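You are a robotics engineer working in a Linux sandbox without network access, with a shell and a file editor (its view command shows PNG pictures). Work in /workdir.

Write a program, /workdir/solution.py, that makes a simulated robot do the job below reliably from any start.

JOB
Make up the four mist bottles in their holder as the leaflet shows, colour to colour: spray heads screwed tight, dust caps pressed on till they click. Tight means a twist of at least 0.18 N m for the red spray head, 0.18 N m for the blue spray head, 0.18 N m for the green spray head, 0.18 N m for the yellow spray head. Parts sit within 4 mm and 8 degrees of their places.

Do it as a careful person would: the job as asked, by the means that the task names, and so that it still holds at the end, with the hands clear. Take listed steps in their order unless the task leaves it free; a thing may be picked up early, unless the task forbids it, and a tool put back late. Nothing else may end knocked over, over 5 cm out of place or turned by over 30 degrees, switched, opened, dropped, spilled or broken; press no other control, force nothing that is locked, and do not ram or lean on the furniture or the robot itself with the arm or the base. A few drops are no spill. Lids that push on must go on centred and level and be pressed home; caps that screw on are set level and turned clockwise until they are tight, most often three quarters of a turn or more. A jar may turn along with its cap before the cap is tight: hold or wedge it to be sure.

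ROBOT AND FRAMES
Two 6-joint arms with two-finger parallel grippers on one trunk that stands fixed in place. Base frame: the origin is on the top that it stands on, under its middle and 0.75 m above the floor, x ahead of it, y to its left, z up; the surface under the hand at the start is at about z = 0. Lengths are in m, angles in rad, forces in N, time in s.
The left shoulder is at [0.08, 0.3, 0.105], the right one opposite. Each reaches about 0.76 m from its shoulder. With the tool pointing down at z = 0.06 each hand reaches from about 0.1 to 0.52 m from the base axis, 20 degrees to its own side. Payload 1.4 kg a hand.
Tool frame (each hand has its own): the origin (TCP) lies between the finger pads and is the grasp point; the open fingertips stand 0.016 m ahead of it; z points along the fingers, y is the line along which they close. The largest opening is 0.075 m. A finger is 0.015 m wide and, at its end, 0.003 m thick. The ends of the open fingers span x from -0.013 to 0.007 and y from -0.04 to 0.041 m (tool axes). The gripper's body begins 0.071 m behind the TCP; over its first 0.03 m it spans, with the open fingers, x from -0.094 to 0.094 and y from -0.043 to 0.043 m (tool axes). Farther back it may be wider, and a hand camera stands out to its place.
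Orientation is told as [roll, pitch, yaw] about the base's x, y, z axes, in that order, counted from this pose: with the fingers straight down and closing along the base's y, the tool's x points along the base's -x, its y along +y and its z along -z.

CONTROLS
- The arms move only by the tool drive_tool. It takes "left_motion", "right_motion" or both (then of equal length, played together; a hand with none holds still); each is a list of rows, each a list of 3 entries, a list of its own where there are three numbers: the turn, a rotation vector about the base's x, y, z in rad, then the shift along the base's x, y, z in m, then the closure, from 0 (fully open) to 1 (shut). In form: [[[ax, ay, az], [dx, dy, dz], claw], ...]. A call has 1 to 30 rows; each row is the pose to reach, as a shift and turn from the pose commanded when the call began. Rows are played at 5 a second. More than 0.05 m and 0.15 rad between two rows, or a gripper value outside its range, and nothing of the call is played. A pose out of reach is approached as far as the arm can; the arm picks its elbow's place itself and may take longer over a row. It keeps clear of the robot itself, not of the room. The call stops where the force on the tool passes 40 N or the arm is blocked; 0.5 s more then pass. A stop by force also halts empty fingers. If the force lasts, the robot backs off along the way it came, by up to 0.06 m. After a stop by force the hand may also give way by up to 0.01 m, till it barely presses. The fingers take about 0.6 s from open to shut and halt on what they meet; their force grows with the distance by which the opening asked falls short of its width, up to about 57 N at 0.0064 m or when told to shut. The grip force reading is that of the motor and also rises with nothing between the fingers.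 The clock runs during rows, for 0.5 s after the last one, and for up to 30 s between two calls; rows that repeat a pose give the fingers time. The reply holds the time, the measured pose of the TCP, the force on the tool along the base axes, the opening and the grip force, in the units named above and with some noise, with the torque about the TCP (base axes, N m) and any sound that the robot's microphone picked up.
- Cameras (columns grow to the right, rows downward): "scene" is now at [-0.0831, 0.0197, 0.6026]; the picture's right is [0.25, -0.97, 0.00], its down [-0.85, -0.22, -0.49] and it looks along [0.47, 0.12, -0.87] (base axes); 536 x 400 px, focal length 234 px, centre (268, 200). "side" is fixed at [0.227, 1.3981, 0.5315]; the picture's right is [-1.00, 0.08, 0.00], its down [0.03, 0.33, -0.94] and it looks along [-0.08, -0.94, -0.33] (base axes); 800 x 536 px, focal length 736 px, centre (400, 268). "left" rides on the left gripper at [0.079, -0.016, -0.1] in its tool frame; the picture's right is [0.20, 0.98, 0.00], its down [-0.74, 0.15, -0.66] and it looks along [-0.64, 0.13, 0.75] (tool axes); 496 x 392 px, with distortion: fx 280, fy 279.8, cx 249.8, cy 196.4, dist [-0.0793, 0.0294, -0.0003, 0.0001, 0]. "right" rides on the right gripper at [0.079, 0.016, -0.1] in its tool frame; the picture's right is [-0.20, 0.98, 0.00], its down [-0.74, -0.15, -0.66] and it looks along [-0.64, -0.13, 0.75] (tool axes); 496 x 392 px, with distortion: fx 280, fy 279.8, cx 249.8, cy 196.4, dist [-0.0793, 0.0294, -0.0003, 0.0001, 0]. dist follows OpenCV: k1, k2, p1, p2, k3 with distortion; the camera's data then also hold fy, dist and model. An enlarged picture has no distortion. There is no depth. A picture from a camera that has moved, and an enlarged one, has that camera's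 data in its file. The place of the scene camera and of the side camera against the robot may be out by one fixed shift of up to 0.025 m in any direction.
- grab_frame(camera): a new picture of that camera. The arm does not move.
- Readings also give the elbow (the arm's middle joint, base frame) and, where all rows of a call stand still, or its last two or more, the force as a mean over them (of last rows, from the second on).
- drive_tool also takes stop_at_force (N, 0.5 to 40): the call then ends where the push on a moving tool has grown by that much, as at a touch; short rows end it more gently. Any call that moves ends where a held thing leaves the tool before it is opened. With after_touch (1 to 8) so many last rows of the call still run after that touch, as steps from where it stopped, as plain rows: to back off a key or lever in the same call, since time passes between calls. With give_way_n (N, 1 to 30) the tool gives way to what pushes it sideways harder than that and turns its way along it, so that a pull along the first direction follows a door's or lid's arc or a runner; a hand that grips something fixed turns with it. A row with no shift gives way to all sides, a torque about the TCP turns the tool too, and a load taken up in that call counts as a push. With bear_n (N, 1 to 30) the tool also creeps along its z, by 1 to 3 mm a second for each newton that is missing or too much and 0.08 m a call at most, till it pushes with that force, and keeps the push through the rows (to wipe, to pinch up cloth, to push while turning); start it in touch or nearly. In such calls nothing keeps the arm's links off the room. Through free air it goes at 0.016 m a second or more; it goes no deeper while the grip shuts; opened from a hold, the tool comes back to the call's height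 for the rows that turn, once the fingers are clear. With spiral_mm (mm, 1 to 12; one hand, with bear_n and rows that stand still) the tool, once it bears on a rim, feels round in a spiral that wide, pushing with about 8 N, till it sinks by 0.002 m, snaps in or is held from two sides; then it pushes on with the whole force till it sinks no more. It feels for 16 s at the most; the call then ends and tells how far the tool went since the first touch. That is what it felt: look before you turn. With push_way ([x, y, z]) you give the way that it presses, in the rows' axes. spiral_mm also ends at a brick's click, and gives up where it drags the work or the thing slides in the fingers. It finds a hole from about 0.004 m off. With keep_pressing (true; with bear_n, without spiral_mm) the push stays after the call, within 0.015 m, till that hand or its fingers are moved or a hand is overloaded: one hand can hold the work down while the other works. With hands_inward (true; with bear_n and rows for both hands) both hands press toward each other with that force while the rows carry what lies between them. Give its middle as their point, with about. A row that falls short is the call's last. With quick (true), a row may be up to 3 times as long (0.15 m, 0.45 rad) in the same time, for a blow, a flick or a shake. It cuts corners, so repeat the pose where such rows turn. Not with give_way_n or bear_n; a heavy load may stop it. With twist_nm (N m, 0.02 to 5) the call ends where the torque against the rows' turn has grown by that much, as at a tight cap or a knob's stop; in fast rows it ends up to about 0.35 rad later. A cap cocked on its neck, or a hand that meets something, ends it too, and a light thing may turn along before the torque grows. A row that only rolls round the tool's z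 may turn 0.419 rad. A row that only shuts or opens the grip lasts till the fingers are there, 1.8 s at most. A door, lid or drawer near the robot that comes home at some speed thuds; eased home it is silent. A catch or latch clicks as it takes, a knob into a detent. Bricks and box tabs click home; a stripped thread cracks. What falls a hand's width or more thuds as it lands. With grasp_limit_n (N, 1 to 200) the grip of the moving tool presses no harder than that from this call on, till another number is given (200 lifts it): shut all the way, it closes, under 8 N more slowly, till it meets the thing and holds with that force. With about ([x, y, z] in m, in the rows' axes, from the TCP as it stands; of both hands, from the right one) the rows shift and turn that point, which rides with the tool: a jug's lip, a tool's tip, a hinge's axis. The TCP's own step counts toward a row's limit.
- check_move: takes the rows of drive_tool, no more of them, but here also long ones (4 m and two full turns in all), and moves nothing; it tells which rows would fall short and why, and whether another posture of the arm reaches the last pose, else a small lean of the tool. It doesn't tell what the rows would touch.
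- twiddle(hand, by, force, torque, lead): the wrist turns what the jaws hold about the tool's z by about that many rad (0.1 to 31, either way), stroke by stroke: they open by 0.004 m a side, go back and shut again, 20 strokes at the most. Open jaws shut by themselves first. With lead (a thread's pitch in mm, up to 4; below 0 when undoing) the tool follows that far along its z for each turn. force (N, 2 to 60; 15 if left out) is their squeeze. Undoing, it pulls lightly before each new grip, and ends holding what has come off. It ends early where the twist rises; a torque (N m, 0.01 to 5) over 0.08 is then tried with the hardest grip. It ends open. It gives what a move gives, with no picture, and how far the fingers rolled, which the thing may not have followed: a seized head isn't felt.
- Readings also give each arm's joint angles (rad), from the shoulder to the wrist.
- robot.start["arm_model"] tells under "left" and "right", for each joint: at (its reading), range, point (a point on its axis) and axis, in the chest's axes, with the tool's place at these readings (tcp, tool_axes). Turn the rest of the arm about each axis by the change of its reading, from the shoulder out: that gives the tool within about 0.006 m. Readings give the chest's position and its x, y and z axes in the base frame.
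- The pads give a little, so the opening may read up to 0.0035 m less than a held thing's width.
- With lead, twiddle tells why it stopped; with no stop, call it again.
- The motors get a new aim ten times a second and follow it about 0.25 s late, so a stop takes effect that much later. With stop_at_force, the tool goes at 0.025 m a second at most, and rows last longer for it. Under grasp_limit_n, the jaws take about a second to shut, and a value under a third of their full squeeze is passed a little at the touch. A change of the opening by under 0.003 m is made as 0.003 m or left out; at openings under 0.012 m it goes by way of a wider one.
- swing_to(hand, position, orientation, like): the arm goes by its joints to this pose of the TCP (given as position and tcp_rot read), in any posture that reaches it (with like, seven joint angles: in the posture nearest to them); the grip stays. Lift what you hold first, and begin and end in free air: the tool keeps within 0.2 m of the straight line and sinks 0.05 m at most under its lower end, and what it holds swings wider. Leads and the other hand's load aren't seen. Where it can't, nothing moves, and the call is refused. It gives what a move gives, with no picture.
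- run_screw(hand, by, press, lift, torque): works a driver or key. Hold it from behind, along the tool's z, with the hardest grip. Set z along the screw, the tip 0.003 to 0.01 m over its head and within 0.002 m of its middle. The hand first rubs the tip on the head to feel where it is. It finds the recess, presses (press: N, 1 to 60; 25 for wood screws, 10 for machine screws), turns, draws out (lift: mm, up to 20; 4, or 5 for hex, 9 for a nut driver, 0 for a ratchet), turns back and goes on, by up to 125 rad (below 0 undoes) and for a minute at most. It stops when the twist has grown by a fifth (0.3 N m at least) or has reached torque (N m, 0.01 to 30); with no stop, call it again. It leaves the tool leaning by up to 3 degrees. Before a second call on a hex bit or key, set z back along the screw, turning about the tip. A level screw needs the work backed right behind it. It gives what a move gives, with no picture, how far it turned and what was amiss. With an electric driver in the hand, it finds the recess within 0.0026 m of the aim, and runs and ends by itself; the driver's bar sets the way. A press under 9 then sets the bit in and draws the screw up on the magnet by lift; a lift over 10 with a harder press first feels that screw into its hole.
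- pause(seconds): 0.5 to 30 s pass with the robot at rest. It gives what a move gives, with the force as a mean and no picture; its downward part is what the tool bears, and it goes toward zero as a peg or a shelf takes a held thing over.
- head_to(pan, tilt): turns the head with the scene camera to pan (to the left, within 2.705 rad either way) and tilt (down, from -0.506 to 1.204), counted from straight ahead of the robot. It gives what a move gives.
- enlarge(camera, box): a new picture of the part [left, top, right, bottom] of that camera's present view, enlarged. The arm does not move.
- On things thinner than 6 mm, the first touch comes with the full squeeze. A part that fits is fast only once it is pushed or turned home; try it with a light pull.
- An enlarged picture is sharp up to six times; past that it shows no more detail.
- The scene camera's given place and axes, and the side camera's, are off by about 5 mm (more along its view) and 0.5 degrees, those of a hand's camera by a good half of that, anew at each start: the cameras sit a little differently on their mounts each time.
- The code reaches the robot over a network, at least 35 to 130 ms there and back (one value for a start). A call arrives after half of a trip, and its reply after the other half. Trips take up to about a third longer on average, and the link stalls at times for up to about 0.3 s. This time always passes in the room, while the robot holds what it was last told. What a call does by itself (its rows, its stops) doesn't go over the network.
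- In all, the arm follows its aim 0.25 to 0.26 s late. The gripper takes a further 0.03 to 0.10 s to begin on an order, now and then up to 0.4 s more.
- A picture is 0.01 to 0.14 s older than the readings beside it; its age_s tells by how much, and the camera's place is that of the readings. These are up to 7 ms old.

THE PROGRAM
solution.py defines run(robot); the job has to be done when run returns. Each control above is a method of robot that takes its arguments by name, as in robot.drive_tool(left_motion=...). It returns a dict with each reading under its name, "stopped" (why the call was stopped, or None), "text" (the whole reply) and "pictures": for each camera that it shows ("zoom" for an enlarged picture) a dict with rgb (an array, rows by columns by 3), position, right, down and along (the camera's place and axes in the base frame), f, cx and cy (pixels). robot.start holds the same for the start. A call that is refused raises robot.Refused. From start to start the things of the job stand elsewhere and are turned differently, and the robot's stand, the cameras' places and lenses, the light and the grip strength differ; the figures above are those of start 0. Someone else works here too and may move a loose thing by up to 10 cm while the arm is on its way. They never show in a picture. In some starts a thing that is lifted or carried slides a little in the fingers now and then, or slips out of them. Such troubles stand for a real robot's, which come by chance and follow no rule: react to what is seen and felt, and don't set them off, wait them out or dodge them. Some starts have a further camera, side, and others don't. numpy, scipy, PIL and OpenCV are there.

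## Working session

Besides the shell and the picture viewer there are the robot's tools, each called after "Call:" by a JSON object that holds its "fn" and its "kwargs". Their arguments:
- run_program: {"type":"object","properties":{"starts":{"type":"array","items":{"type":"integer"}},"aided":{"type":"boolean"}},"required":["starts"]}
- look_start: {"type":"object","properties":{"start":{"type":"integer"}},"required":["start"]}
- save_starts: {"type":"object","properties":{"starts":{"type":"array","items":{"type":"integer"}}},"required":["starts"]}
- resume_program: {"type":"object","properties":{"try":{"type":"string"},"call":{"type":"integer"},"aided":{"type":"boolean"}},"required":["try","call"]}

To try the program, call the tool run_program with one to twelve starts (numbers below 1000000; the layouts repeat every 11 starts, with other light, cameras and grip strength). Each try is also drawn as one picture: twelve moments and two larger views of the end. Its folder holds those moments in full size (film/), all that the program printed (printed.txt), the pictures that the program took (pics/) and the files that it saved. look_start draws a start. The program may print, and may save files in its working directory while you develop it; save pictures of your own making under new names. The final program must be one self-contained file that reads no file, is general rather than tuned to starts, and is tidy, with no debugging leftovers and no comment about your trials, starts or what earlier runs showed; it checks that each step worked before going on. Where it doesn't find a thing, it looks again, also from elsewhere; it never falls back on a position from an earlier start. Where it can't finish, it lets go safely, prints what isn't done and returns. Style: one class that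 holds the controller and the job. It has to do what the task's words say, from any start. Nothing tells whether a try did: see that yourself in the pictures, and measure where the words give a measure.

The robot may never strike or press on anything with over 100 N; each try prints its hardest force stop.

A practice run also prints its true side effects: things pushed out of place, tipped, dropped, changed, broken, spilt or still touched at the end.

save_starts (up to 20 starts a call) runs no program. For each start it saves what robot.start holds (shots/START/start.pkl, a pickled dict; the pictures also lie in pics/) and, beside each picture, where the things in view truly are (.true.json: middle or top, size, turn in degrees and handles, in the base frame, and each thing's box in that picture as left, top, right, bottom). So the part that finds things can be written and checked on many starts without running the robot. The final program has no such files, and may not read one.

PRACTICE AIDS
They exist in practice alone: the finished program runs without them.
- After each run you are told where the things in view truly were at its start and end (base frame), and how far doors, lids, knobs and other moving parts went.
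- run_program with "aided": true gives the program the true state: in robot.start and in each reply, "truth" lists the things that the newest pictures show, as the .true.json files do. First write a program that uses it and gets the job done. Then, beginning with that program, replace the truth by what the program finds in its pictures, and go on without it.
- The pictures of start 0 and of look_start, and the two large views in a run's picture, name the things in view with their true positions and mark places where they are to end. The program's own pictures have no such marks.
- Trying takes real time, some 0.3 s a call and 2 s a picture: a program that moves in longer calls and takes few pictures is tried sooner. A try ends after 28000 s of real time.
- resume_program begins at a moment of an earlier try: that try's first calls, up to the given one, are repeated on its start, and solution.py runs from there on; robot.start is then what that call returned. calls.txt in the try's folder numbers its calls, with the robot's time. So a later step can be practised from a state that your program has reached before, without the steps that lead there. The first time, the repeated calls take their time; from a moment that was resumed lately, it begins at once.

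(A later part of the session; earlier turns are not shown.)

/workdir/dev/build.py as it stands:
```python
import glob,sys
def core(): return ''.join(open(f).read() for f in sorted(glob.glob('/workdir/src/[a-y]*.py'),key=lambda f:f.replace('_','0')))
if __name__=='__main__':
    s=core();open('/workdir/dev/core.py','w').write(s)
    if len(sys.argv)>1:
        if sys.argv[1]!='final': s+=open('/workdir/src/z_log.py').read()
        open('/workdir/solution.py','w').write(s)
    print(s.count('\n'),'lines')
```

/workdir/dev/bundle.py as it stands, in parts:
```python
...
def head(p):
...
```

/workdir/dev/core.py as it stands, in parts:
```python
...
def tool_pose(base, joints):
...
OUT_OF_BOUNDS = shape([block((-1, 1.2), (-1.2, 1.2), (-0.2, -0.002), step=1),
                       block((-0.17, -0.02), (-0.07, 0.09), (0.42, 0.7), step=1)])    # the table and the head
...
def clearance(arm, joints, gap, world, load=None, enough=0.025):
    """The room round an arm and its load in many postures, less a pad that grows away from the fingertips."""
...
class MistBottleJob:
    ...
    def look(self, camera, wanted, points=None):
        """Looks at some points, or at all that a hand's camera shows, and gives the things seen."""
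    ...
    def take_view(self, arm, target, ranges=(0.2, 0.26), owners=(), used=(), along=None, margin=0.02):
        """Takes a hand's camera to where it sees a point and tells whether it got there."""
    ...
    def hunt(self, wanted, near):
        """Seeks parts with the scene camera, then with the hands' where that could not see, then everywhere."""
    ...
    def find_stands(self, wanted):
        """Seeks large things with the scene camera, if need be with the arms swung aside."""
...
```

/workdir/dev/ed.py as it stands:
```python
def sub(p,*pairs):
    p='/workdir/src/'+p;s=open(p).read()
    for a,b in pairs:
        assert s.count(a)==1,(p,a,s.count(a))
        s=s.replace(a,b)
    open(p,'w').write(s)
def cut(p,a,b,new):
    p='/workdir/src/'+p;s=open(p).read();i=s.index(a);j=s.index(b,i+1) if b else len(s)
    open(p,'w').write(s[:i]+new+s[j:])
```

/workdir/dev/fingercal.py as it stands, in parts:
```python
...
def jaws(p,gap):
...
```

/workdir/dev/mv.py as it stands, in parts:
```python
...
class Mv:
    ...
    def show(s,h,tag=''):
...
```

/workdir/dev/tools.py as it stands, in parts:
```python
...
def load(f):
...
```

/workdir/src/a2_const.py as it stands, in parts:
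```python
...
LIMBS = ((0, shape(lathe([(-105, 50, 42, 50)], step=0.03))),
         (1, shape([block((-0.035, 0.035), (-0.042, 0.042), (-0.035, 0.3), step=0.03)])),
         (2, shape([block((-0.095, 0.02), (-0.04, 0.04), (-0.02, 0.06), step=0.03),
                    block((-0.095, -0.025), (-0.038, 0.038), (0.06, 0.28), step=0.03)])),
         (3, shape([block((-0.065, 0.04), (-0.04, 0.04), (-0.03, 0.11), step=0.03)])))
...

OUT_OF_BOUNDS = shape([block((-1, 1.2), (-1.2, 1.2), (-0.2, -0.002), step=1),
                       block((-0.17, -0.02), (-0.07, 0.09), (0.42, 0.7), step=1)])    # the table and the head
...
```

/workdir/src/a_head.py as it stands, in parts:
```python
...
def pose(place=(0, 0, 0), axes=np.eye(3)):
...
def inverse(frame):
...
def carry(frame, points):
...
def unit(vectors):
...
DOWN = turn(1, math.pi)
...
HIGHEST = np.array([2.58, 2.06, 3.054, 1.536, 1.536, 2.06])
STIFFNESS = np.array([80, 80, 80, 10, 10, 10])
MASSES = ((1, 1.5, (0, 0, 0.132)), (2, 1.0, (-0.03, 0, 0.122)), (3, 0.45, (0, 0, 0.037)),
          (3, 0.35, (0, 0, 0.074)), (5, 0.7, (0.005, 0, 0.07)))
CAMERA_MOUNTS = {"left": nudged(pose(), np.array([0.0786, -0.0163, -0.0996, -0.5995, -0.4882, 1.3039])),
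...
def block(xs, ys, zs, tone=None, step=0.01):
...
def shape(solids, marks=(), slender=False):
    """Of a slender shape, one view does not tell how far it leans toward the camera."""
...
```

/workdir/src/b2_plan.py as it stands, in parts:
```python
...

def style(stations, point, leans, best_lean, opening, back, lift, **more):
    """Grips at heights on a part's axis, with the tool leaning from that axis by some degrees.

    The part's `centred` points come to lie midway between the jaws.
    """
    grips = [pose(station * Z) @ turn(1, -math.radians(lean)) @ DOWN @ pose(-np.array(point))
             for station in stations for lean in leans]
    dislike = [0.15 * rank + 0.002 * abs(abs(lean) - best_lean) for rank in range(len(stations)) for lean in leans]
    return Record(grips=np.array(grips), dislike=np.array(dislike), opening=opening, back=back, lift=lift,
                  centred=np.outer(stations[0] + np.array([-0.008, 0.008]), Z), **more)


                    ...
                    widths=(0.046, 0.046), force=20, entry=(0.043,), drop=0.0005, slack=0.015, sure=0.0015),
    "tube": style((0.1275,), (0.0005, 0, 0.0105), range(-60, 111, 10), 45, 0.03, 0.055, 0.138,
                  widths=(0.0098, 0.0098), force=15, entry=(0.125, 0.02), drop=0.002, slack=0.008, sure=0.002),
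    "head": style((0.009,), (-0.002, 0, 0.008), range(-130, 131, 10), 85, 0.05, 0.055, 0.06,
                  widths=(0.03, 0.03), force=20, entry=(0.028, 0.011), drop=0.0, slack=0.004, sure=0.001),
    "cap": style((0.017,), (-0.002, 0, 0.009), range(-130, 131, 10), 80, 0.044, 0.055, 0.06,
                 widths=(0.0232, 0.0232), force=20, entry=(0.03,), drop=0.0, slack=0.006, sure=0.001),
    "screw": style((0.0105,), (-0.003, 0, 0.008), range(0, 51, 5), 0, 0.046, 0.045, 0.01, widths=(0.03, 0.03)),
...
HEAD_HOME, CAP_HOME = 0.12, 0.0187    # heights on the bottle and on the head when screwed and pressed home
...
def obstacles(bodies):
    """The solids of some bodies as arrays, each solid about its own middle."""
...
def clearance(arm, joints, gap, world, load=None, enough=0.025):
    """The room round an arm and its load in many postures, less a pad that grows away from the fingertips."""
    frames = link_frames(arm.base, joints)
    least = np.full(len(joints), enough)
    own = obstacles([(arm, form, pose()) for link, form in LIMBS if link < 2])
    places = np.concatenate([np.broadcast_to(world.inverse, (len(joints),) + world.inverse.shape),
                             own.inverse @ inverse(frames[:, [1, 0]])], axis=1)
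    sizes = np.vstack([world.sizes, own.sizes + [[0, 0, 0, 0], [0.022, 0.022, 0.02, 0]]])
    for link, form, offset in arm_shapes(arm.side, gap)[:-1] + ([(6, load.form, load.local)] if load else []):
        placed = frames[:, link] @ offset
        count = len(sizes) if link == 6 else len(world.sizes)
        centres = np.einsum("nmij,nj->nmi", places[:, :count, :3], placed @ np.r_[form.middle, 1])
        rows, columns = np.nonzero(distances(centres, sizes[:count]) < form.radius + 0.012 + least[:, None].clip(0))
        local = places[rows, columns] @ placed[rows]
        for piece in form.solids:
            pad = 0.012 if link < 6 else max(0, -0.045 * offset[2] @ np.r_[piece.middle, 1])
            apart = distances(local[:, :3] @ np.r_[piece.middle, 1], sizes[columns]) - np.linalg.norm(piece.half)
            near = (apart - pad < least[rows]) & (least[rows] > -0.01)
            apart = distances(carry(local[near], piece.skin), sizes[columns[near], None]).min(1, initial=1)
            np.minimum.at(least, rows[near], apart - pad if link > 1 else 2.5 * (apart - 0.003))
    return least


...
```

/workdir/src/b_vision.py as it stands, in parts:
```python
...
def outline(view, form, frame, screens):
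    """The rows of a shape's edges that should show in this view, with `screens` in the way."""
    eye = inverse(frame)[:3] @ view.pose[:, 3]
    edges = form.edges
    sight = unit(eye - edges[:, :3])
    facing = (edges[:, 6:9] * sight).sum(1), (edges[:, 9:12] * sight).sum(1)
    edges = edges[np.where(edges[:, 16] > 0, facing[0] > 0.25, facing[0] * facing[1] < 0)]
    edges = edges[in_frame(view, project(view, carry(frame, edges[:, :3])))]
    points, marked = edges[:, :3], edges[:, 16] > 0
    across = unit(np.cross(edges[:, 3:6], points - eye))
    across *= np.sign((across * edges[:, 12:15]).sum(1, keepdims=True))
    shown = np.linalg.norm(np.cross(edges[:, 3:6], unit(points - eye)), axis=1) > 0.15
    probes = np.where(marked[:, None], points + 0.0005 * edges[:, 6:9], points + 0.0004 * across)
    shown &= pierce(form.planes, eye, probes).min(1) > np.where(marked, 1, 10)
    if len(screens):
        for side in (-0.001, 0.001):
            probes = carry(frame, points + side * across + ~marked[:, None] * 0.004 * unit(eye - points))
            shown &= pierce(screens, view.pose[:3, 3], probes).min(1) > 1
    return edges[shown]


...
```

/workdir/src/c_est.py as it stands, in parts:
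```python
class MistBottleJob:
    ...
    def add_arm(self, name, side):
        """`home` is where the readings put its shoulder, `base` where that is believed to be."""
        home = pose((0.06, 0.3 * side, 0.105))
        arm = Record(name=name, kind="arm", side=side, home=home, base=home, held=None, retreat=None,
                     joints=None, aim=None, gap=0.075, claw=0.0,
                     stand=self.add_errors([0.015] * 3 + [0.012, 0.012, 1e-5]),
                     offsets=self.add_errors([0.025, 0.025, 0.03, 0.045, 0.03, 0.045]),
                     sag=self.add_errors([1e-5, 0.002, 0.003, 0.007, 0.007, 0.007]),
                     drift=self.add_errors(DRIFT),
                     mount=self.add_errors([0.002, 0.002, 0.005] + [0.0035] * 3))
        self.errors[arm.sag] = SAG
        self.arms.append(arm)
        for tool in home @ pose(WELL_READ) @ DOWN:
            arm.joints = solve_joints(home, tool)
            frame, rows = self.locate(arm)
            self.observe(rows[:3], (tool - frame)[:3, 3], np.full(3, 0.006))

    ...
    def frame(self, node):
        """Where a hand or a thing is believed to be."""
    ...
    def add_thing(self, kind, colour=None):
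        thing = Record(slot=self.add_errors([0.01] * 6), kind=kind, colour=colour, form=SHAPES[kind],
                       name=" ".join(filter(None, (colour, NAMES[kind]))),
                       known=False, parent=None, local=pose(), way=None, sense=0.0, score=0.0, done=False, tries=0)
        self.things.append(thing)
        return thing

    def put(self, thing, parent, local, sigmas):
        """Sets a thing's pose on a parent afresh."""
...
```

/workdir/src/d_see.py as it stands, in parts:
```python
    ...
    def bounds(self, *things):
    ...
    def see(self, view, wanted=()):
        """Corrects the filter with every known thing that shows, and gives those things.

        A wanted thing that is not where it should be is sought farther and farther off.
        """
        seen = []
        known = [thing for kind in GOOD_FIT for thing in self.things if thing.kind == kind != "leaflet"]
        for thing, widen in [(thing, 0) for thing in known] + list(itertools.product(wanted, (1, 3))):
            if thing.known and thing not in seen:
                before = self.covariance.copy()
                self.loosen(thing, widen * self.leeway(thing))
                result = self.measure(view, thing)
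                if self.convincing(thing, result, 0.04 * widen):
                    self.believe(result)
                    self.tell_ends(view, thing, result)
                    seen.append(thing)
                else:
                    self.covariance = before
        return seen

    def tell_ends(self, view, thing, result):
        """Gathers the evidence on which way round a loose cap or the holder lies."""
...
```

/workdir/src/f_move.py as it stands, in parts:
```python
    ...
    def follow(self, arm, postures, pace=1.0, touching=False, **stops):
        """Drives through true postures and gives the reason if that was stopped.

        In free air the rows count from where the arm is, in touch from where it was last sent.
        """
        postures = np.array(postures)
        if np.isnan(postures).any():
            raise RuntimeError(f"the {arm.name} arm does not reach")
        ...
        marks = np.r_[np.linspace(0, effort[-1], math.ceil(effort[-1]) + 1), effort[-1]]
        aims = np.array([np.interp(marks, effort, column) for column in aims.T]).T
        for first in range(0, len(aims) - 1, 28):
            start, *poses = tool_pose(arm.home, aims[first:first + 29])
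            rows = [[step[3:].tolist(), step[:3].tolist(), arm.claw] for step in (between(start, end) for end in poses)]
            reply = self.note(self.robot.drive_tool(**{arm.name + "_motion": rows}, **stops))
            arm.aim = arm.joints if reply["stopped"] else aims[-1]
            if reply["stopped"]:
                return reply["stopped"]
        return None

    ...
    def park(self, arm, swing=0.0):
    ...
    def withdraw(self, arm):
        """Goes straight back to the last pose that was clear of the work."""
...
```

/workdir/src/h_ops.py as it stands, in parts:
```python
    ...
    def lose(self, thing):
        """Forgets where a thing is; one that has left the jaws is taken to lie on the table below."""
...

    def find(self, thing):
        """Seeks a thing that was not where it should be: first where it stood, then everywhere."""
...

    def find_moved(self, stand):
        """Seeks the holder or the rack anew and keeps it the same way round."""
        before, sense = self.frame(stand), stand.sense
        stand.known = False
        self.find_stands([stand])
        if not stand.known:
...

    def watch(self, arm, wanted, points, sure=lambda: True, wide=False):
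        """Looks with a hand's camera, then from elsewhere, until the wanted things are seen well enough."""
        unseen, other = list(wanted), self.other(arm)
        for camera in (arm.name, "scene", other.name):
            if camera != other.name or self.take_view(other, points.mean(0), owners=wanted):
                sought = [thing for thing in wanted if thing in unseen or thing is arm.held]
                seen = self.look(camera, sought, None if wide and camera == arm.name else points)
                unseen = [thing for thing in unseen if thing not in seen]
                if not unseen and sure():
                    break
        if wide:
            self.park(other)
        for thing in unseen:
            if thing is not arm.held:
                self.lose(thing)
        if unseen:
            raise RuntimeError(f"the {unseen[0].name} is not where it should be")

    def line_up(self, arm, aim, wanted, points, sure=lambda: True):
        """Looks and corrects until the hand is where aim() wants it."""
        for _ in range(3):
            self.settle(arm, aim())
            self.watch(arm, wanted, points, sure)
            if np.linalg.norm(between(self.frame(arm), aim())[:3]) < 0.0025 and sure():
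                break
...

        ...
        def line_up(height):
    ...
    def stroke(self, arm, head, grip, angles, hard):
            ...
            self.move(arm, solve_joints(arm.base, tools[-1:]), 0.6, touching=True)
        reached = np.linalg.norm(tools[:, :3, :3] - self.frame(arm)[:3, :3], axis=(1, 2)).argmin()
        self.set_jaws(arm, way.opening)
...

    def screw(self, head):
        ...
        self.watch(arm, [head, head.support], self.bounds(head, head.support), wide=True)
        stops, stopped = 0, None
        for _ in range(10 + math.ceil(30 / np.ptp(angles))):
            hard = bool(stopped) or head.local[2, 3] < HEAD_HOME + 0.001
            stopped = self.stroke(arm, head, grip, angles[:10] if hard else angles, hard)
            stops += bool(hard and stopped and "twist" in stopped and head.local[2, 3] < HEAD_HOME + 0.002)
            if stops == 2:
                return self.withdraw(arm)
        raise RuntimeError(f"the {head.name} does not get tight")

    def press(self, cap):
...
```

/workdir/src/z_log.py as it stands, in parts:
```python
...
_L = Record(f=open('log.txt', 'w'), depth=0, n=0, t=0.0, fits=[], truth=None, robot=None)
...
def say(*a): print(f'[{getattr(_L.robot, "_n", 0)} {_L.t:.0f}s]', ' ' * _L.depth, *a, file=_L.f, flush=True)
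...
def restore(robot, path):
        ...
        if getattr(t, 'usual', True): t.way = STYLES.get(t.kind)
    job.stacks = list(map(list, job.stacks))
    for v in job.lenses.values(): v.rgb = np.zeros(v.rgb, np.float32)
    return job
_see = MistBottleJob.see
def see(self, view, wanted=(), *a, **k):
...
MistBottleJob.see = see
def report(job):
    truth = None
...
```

```bash
cd /workdir/dev; export PYTHONPATH=$PYTHONPATH:/workdir/dev:/workdir; cp -r ../src src_bak3; python - <<'E'
from ed import *
sub('a_head.py',("STIFFNESS = np.array([80, 80, 80, 10, 10, 10])\n","STIFFNESS = np.array([80, 80, 80, 10, 10, 10])\nBACKLASH = np.array([0.001, 0.004, 0.0035, 0.003, 0.002, 0.001])    # by which friction holds a joint behind its aim\n"))
sub('b_vision.py',("""        for side in (-0.001, 0.001):
            probes = carry(frame, points + side * across + ~marked[:, None] * 0.004 * unit(eye - points))
""","""        for side in (-0.001, 0.001):
            probes = carry(frame, points + np.where(marked[:, None], 3.5 * side * edges[:, 12:15] + 0.0005 * edges[:, 6:9],
                                                    side * across + 0.004 * unit(eye - points)))
"""))
sub('b2_plan.py',
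("def style(stations, point, leans, best_lean, opening, back, lift, **more):","def style(stations, point, leans, best_lean, opening, back, lift, deeper=0.0, **more):"),
("""    The part's `centred` points come to lie midway between the jaws.
""","""    A nearly level tool goes `deeper`.  The part's `centred` points come to lie midway between the jaws.
"""),
("""@ DOWN @ pose(-np.array(point))
""","""@ DOWN
             @ pose(np.interp(lean, (50, 80), (0, deeper)) * Z - point)
"""),
("""style((0.1275,), (0.0005, 0, 0.0105), range(-60, 111, 10), 45, 0.03, 0.055, 0.138,""","""style((0.1295,), (0.0005, 0, 0.0105), range(-60, 101, 10), 45, 0.03, 0.055, 0.138, deeper=0.003,"""),
("entry=(0.028, 0.011), drop=0.0, slack=0.004, sure=0.001","entry=(0.028, 0.011), drop=0.001, slack=0.0085, sure=0.001"),
("entry=(0.03,), drop=0.0, slack=0.006, sure=0.001","entry=(0.03,), drop=0.001, slack=0.0085, sure=0.001"),
("""    own = obstacles([(arm, form, pose()) for link, form in LIMBS if link < 2])
""","""    own = obstacles([(arm, form, pose()) for link, form in LIMBS if link < 2] + [(arm, FOOT, pose())])
    below = np.concatenate([frames[:, :2], np.broadcast_to(arm.base, (len(joints), 1, 4, 4))], axis=1)
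"""),
("own.inverse @ inverse(frames[:, [1, 0]])], axis=1)","own.inverse @ inverse(below)], axis=1)"),
("own.sizes + [[0, 0, 0, 0], [0.022, 0.022, 0.02, 0]]","own.sizes + np.outer((1, 0, 0), (0.012, 0.012, 0.012, 0))"))
sub('a2_const.py' if 'OUT_OF_BOUNDS = ' in open('/workdir/src/a2_const.py').read() else 'a_head.py',("OUT_OF_BOUNDS = ","FOOT = shape([block((-0.04, 0.04), (-0.104, 0.104), (-0.105, -0.031))])    # round an arm's base, where its hand may not go\nOUT_OF_BOUNDS = "))
E
grep -n "^LIMBS" -A5 ../src/*.py | cut -c1-150;  cat t11.py
```

```text
../src/a2_const.py:8:LIMBS = ((0, shape(lathe([(-105, 50, 42, 50)], step=0.03))),
../src/a2_const.py-9-         (1, shape([block((-0.035, 0.035), (-0.042, 0.042), (-0.035, 0.3), step=0.03)])),
../src/a2_const.py-10-         (2, shape([block((-0.095, 0.02), (-0.04, 0.04), (-0.02, 0.06), step=0.03),
../src/a2_const.py-11-                    block((-0.095, -0.025), (-0.038, 0.038), (0.06, 0.28), step=0.03)])),
../src/a2_const.py-12-         (3, shape([block((-0.065, 0.04), (-0.04, 0.04), (-0.03, 0.11), step=0.03)])))
../src/a2_const.py-13-FIXTURES = ([(shape(lathe([(0, 46, 70, 46)])), pose()),
import os;os.environ['OPENBLAS_NUM_THREADS']='1'
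from tools import *
import re,sys,traceback
def setq(job,arm,q): arm.joints=q-job.joint_errors(arm,q)
def go(job,arm,tool):
    q=solve_joints(arm.base,tool);r=job.route(arm,q);setq(job,arm,q);return len(r)
def sim(s):
    job=state(rundir(s)+'/ck/end.pkl')
    for a in job.arms: setq(job,a,PARK.copy())
    job.stacks=list(map(list,job.stacks));print('== start',s,'layout',s%11)
    while part:=job.next_part():
        if part.kind=='tube' and not any(t.done for t in job.tubes): job.share_out_tubes();part=job.next_part()
        t0=time.process_time();out=[];way=STYLES[part.kind]
        try:
            for k in range(3):
                arm,way,grip=job.plan_pick(part,job.goal(part));part.way=way;sp=([STYLES[part.kind]]+SPARE_STYLES[part.kind]);sp=[x is way for x in sp].index(True);T=job.frame(part)@grip;setq(job,job.other(arm),PARK.copy());arm.gap=way.opening
                m=job.rate(arm,T[None],way,job.world(arm,part))[0]
                n=go(job,arm,pose(job.standoff(arm,T,part))@T);setq(job,arm,solve_joints(arm.base,T));job.hand_over(part,arm);arm.held=part;arm.gap=way.widths[0]
                setq(job,arm,solve_joints(arm.base,pose(way.lift*Z)@T))
                spin,merit=job.plan_place(arm,job.goal(part));merit*=sp==0;out.append(f'{arm.name[0]}{"*"*sp} L{math.degrees(math.asin(np.clip(part.local[0,2],-1,1))) if part.local[2,2]<0 else 180-math.degrees(math.asin(np.clip(part.local[0,2],-1,1))):.0f} {m:.2f}/{merit:.2f} r{n}')
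                goal,par,loc=job.goal(part)@spin,part.support,part.seat@spin
                if merit<.1:
                    rest=job.plan_rest(arm,job.goal(part));out.append(f'rest{rest.merit:.2f}')
                    if rest.merit>merit+.05:
                        spin,merit=job.plan_place(arm,rest.frame);goal=loc=rest.frame@spin;par=None
                if merit<=0: raise RuntimeError('no place')
                T=goal@inverse(part.local);out.append(f'r{go(job,arm,pose(way.lift*Z)@T)}')
                setq(job,arm,solve_joints(arm.base,pose(job.standoff(arm,T,part))@T));arm.held=None;arm.gap=way.opening;job.put(part,par,loc,.1*PLAY)
                if par: break
            else: raise RuntimeError('loop')
            if part.kind=='head':
                arm,grip,ang=job.plan_strokes(part);out.append(f'screw {arm.name[0]} lean{math.degrees(math.acos(-grip[2,2])):.0f} arc{np.degrees(np.ptp(ang)):.0f}');part.local[2,3]=HEAD_HOME
            if part.kind=='cap':
                arm,grip=job.plan_press(part);out.append(f'press {arm.name[0]} lean{math.degrees(math.acos(-grip[2,2])):.0f}')
            part.done=True
        except RuntimeError as e:
            out.append('!! '+str(e));part.tries+=3
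            for a in job.arms:
                if a.held: a.held=None;job.put(part,part.support,part.seat,.1*PLAY);part.done=True
                setq(job,a,PARK.copy())
        if any('*' in o or '!!' in o or 'r0' in o for o in out) or time.process_time()-t0>8 or any(float(x)<.25 for o in out for x in re.findall(r'(?: |rest)(0\.\d\d)',o)): print(f' {(part.colour or " ")[0]}{part.kind[:2]} {time.process_time()-t0:3.0f}s',*out,flush=True)
for s in sys.argv[1:]: sim(int(s))
```

```bash
cd /workdir/dev; export PYTHONPATH=$PYTHONPATH:/workdir/dev:/workdir; python build.py; python - <<'E'
from tools import *
R=pickle.load(open('/tmp/body.pkl','rb'));arm=NS(base=pose((.06,-.3,.105)),side=-1);W=obstacles([(None,OUT_OF_BOUNDS,pose((0,0,-1)))])
c=np.array([clearance(arm,r[2][None],r[4],W,enough=.06)[0] for r in R])
print(np.percentile(c,[0,10,25,50,75,90,100])*1e3)
for i in np.argsort(-c)[:12]:
    _,D,qq,T,g=R[i];print(f'{c[i]*1e3:.0f}',{k:round(v*1e3) for k,v in D.items() if v<.06},qq.round(1),(T[:3,3]-arm.base[:3,3]*(1,1,0))*1e3)
E
```

```text
1965 lines
[-25.056 -15.107 -11.662  -8.935  -5.335  -1.354   3.291]
3 {'fl1': 6, 'fl0': 18, 'palml1': 27, 'palml0': 23, 'caml1': 28, 'caml0': 44} [ 0.4 -0.4  2.4  1.3 -0.1  0.5] [63.81  70.38  70.321]
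3 {'fl1': 33, 'fl0': 35, 'palml1': 47, 'palml0': 43, 'caml1': 41, 'caml0': 49} [-1.5 -0.4  2.4  1.2  0.  -0.9] [ -29.624 -133.759   72.928]
2 {'fl1': 21, 'fl0': 30, 'palml1': 39, 'palml0': 41} [-1.2 -0.5  2.4  1.3  0.5  1.7] [  -1.421 -139.993   67.947]
2 {'fl1': 21, 'fl0': 36, 'palml1': 37, 'palml0': 48} [-1.8 -0.4  2.5  1.1 -0.1  1.1] [  25.009 -141.812   50.494]
1 {'fl1': 11, 'fl0': 18, 'palml1': 27, 'palml0': 27, 'caml1': 33, 'caml0': 52} [-1.9 -0.6  2.5  1.2 -0.5 -1.3] [  -4.902 -135.912   69.996]
1 {'fl0': 55, 'caml1': 7, 'caml0': 25} [-1.5  0.1  2.3  1.1  0.2 -0.4] [ -38.154 -126.366   10.735]
0 {'fl1': 8, 'fl0': 15, 'palml1': 24, 'palml0': 24, 'caml1': 46, 'caml0': 56} [-1.  -0.3  2.4  1.2 -0.2  0.6] [ 93.399 -47.976  58.883]
-0 {'fl1': 7, 'fl0': 15, 'palml1': 19, 'palml0': 25, 'caml1': 34, 'caml0': 45} [ 0.  -0.2  2.5  1.2 -0.2  0.5] [78.835 56.516 39.912]
-0 {'fl1': 14, 'fl0': 15, 'palml1': 36, 'palml0': 40, 'caml1': 10, 'caml0': 37} [ 0.5 -0.1  2.4  1.3 -0.1  0.3] [56.07  70.4   57.528]
-1 {'caml1': 11, 'caml0': 16} [ 0.3 -0.1  2.4  0.9  0.  -0.1] [152.065  42.898  13.228]
-1 {'fl1': 42, 'fl0': 56, 'palml1': 47, 'palml0': 60, 'caml1': 42, 'caml0': 57} [-1.4 -0.3  2.5  0.9 -0.   0.6] [  44.193 -137.051   14.886]
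-1 {'fl1': 7, 'fl0': 12, 'palml1': 42, 'palml0': 48, 'caml1': 30} [-0.1 -0.6  2.2  1.5 -0.  -0.8] [ 88.783 -33.803 124.157]
```

```bash
cd /workdir/dev; export PYTHONPATH=$PYTHONPATH:/workdir/dev:/workdir; python - <<'E'
from ed import *
sub('a2_const.py',("block((-0.04, 0.04), (-0.104, 0.104), (-0.105, -0.031))","block((-0.043, 0.043), (-0.108, 0.108), (-0.105, -0.028))"))
sub('b2_plan.py',("(0.012, 0.012, 0.012, 0)","(0.015, 0.015, 0.015, 0)"))
sub('c_est.py',("joints=None, aim=None, gap=0.075, claw=0.0,","joints=None, aim=None, lag=np.zeros(6), gap=0.075, claw=0.0,"),
("known=False, parent=None,","known=False, missed=False, parent=None,"))
sub('f_move.py',("""        aims = np.array([np.interp(marks, effort, column) for column in aims.T]).T
""","""        aims = np.array([np.interp(marks, effort, column) for column in aims.T]).T
        lags = np.array(list(itertools.accumulate(
            np.diff(aims, axis=0), lambda lag, step: np.clip(lag + 4 * step, -BACKLASH, BACKLASH), initial=arm.lag)))
"""),
("tool_pose(arm.home, aims[first:first + 29])","tool_pose(arm.home, (aims + lags - lags[0])[first:first + 29])"),
("""            arm.aim = arm.joints if reply["stopped"] else aims[-1]
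""","""            arm.aim, arm.lag = (arm.joints, np.zeros(6)) if reply["stopped"] else (aims[-1], lags[-1])
"""))
sub('d_see.py',("""                else:
                    self.covariance = before
""","""                else:
                    self.covariance = before
                    thing.missed |= result is not None and len(result.edges) > 25
"""))
cut('h_ops.py',"    def watch(","    def line_up(",'''    def watch(self, arm, wanted, points, sure=lambda: True, wide=False):
        """Looks with a hand's camera, then from elsewhere, until the wanted things are seen well enough.

        A wide look only checks that none of them is missing from where it should show.
        """
        unseen, other = list(wanted), self.other(arm)
        for thing in wanted:
            thing.missed = False
        for camera in (arm.name, "scene", other.name):
            if camera != other.name or self.take_view(other, points.mean(0), owners=wanted):
                sought = [thing for thing in wanted if thing in unseen or thing is arm.held]
                seen = self.look(camera, sought, None if wide and camera == arm.name else points)
                unseen = [thing for thing in unseen if thing not in seen]
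                if sure() and not any(thing.missed or not wide for thing in unseen):
                    break
        if wide:
            self.park(other)
        for thing in unseen:
            if thing.missed:
                if thing is not arm.held:
                    self.lose(thing)
                raise RuntimeError(f"the {thing.name} is not where it should be")

''')
cut('h_ops.py',"    def find(","    def find_moved(",'''    def is_there(self, thing):
        """Tells whether the scene camera shows a thing where it was, or at least does not gainsay that."""
        thing.known, thing.missed = True, False
        thing.known = thing in self.look("scene", [thing], self.bounds(thing)) or not thing.missed
        return thing.known

    def find(self, thing):
        """Seeks a thing that was not where it should be: first where it stood, then everywhere."""
        for arm in self.arms:
            self.park(arm)
        thing.known = thing.parent is not None
        for stand in (self.holder, self.rack):
            if not self.is_there(stand):
                self.find_moved(stand)
        if not (thing.known and self.is_there(thing)):
            self.hunt([thing], self.frame(thing)[:3, 3])
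        if not thing.known:
            thing.tries += 2
            raise RuntimeError(f"the {thing.name} was not found")

''')
sub('h_ops.py',("""        stand.known = False
        self.find_stands([stand])""","""        self.find_stands([stand])"""),
(""""twist" in stopped""",""""torque" in stopped"""),
("""        stops, stopped = 0, None
        for _ in range(10 + math.ceil(30 / np.ptp(angles))):
            hard = bool(stopped) or head.local[2, 3] < HEAD_HOME + 0.001
""","""        stops, stopped = 0, None
        for _ in range(10 + math.ceil(30 / np.ptp(angles))):
            hard = bool(stopped) or head.local[2, 3] < HEAD_HOME + 0.0005
"""),
("""            if stops == 2:
                return self.withdraw(arm)
""","""            if stops == 2:
                self.put(head, head.support, pose(HEAD_HOME * Z), [0.0002, 0.0002, 0.0005, 0.004, 0.004, 0.001])
                return self.withdraw(arm)
"""),
("""        reached = np.linalg.norm(""","""        LOGSTROKE(self, arm, head)
        reached = np.linalg.norm("""))
sub('z_log.py',("def report(job):","""def LOGSTROKE(job, arm, head):
    r = _L.last; tr = _L.truth or ()
    say('  TQ', r[arm.name + '_wrist_torque'], 'F', r[arm.name + '_force'], f'z {head.local[2, 3] * 1e3:.1f}', [(t['yaw'], t['tilt'], t['centre'][2]) for t in tr if t['name'] in (head.name, head.support.name)])
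def report(job):"""),
("    job.stacks = list(map(list, job.stacks))\n","    job.stacks = list(map(list, job.stacks))\n    for a in job.arms: a.__dict__.setdefault('lag', np.zeros(6))\n    for t in job.things: t.__dict__.setdefault('missed', False)\n"))
E
echo '{"do":"job.run()","maxfail":5}' > opts.json; python build.py dev; (python t11.py 55 56 57 69 59 60 > /tmp/t11a.txt 2>&1 &) ; sed -i "s/job=state(rundir(s)+/job=state(sorted(glob.glob(f'\/workdir\/runs\/02[0-6]*_start{s}'))[-1]+/" t11.py; pkill -f t11.py; (python t11.py 55 56 57 69 59 60 > /tmp/t11a.txt 2>&1 &) ; python t11.py 61 62 63 64 65 > /tmp/t11b.txt 2>&1; sleep 45; cat /tmp/t11a.txt /tmp/t11b.txt | cut -c1-170
```

```text
2154 lines
== start 55 layout 0
 gbo   7s l* L20 0.74/0.00 r3 rest0.95 r2 l L-20 1.00/0.98 r2 r2
 bhe   3s r* L125 0.99/0.00 r1 rest0.94 r1 r L270 0.94/0.96 r2 r2 screw l lean25 arc120
== start 56 layout 1
== start 57 layout 2
 rhe   7s r*** L115 0.45/0.00 r2 rest0.96 r2 l L270 0.96/1.00 r1 r2 screw r lean15 arc120
 ghe   4s r*** L63 0.50/0.00 r2 rest0.90 r2 r L-70 0.90/0.90 r2 r2 screw r lean20 arc120
== start 69 layout 3
 bhe   5s l* L125 0.46/0.00 r1 rest0.90 r3 l L-70 0.91/0.90 r3 r2 screw l lean20 arc120
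 rca   1s l L-80 0.18/0.50 r1 r1 press l lean20
== start 59 layout 4
 rhe   5s r*** L224 0.98/0.00 r2 rest0.96 r2 r L-90 0.97/0.95 r2 r2 screw l lean25 arc120
 gca   4s r** L0 0.71/0.00 r2 rest0.85 r3 r L-90 0.85/0.95 r2 r2 press r lean20
== start 60 layout 5
 ghe   6s l*** L243 0.97/0.00 r3 rest0.94 r2 l L-70 0.94/0.92 r2 r2 screw l lean15 arc130
 yca   5s l* L85 0.83/0.00 r2 rest0.79 r3 l L-80 0.79/0.93 r2 r2 press l lean20
== start 61 layout 6
== start 62 layout 7
== start 63 layout 8
== start 64 layout 9
== start 65 layout 10
 ghe   5s r* L85 0.62/0.00 r2 rest0.92 r3 r L-90 0.92/0.97 r2 r2 screw l lean25 arc120
 rca   9s r** L180 0.80/0.00 r1 rest0.86 r3 r L270 0.87/1.00 r2 r2 press l lean30
```

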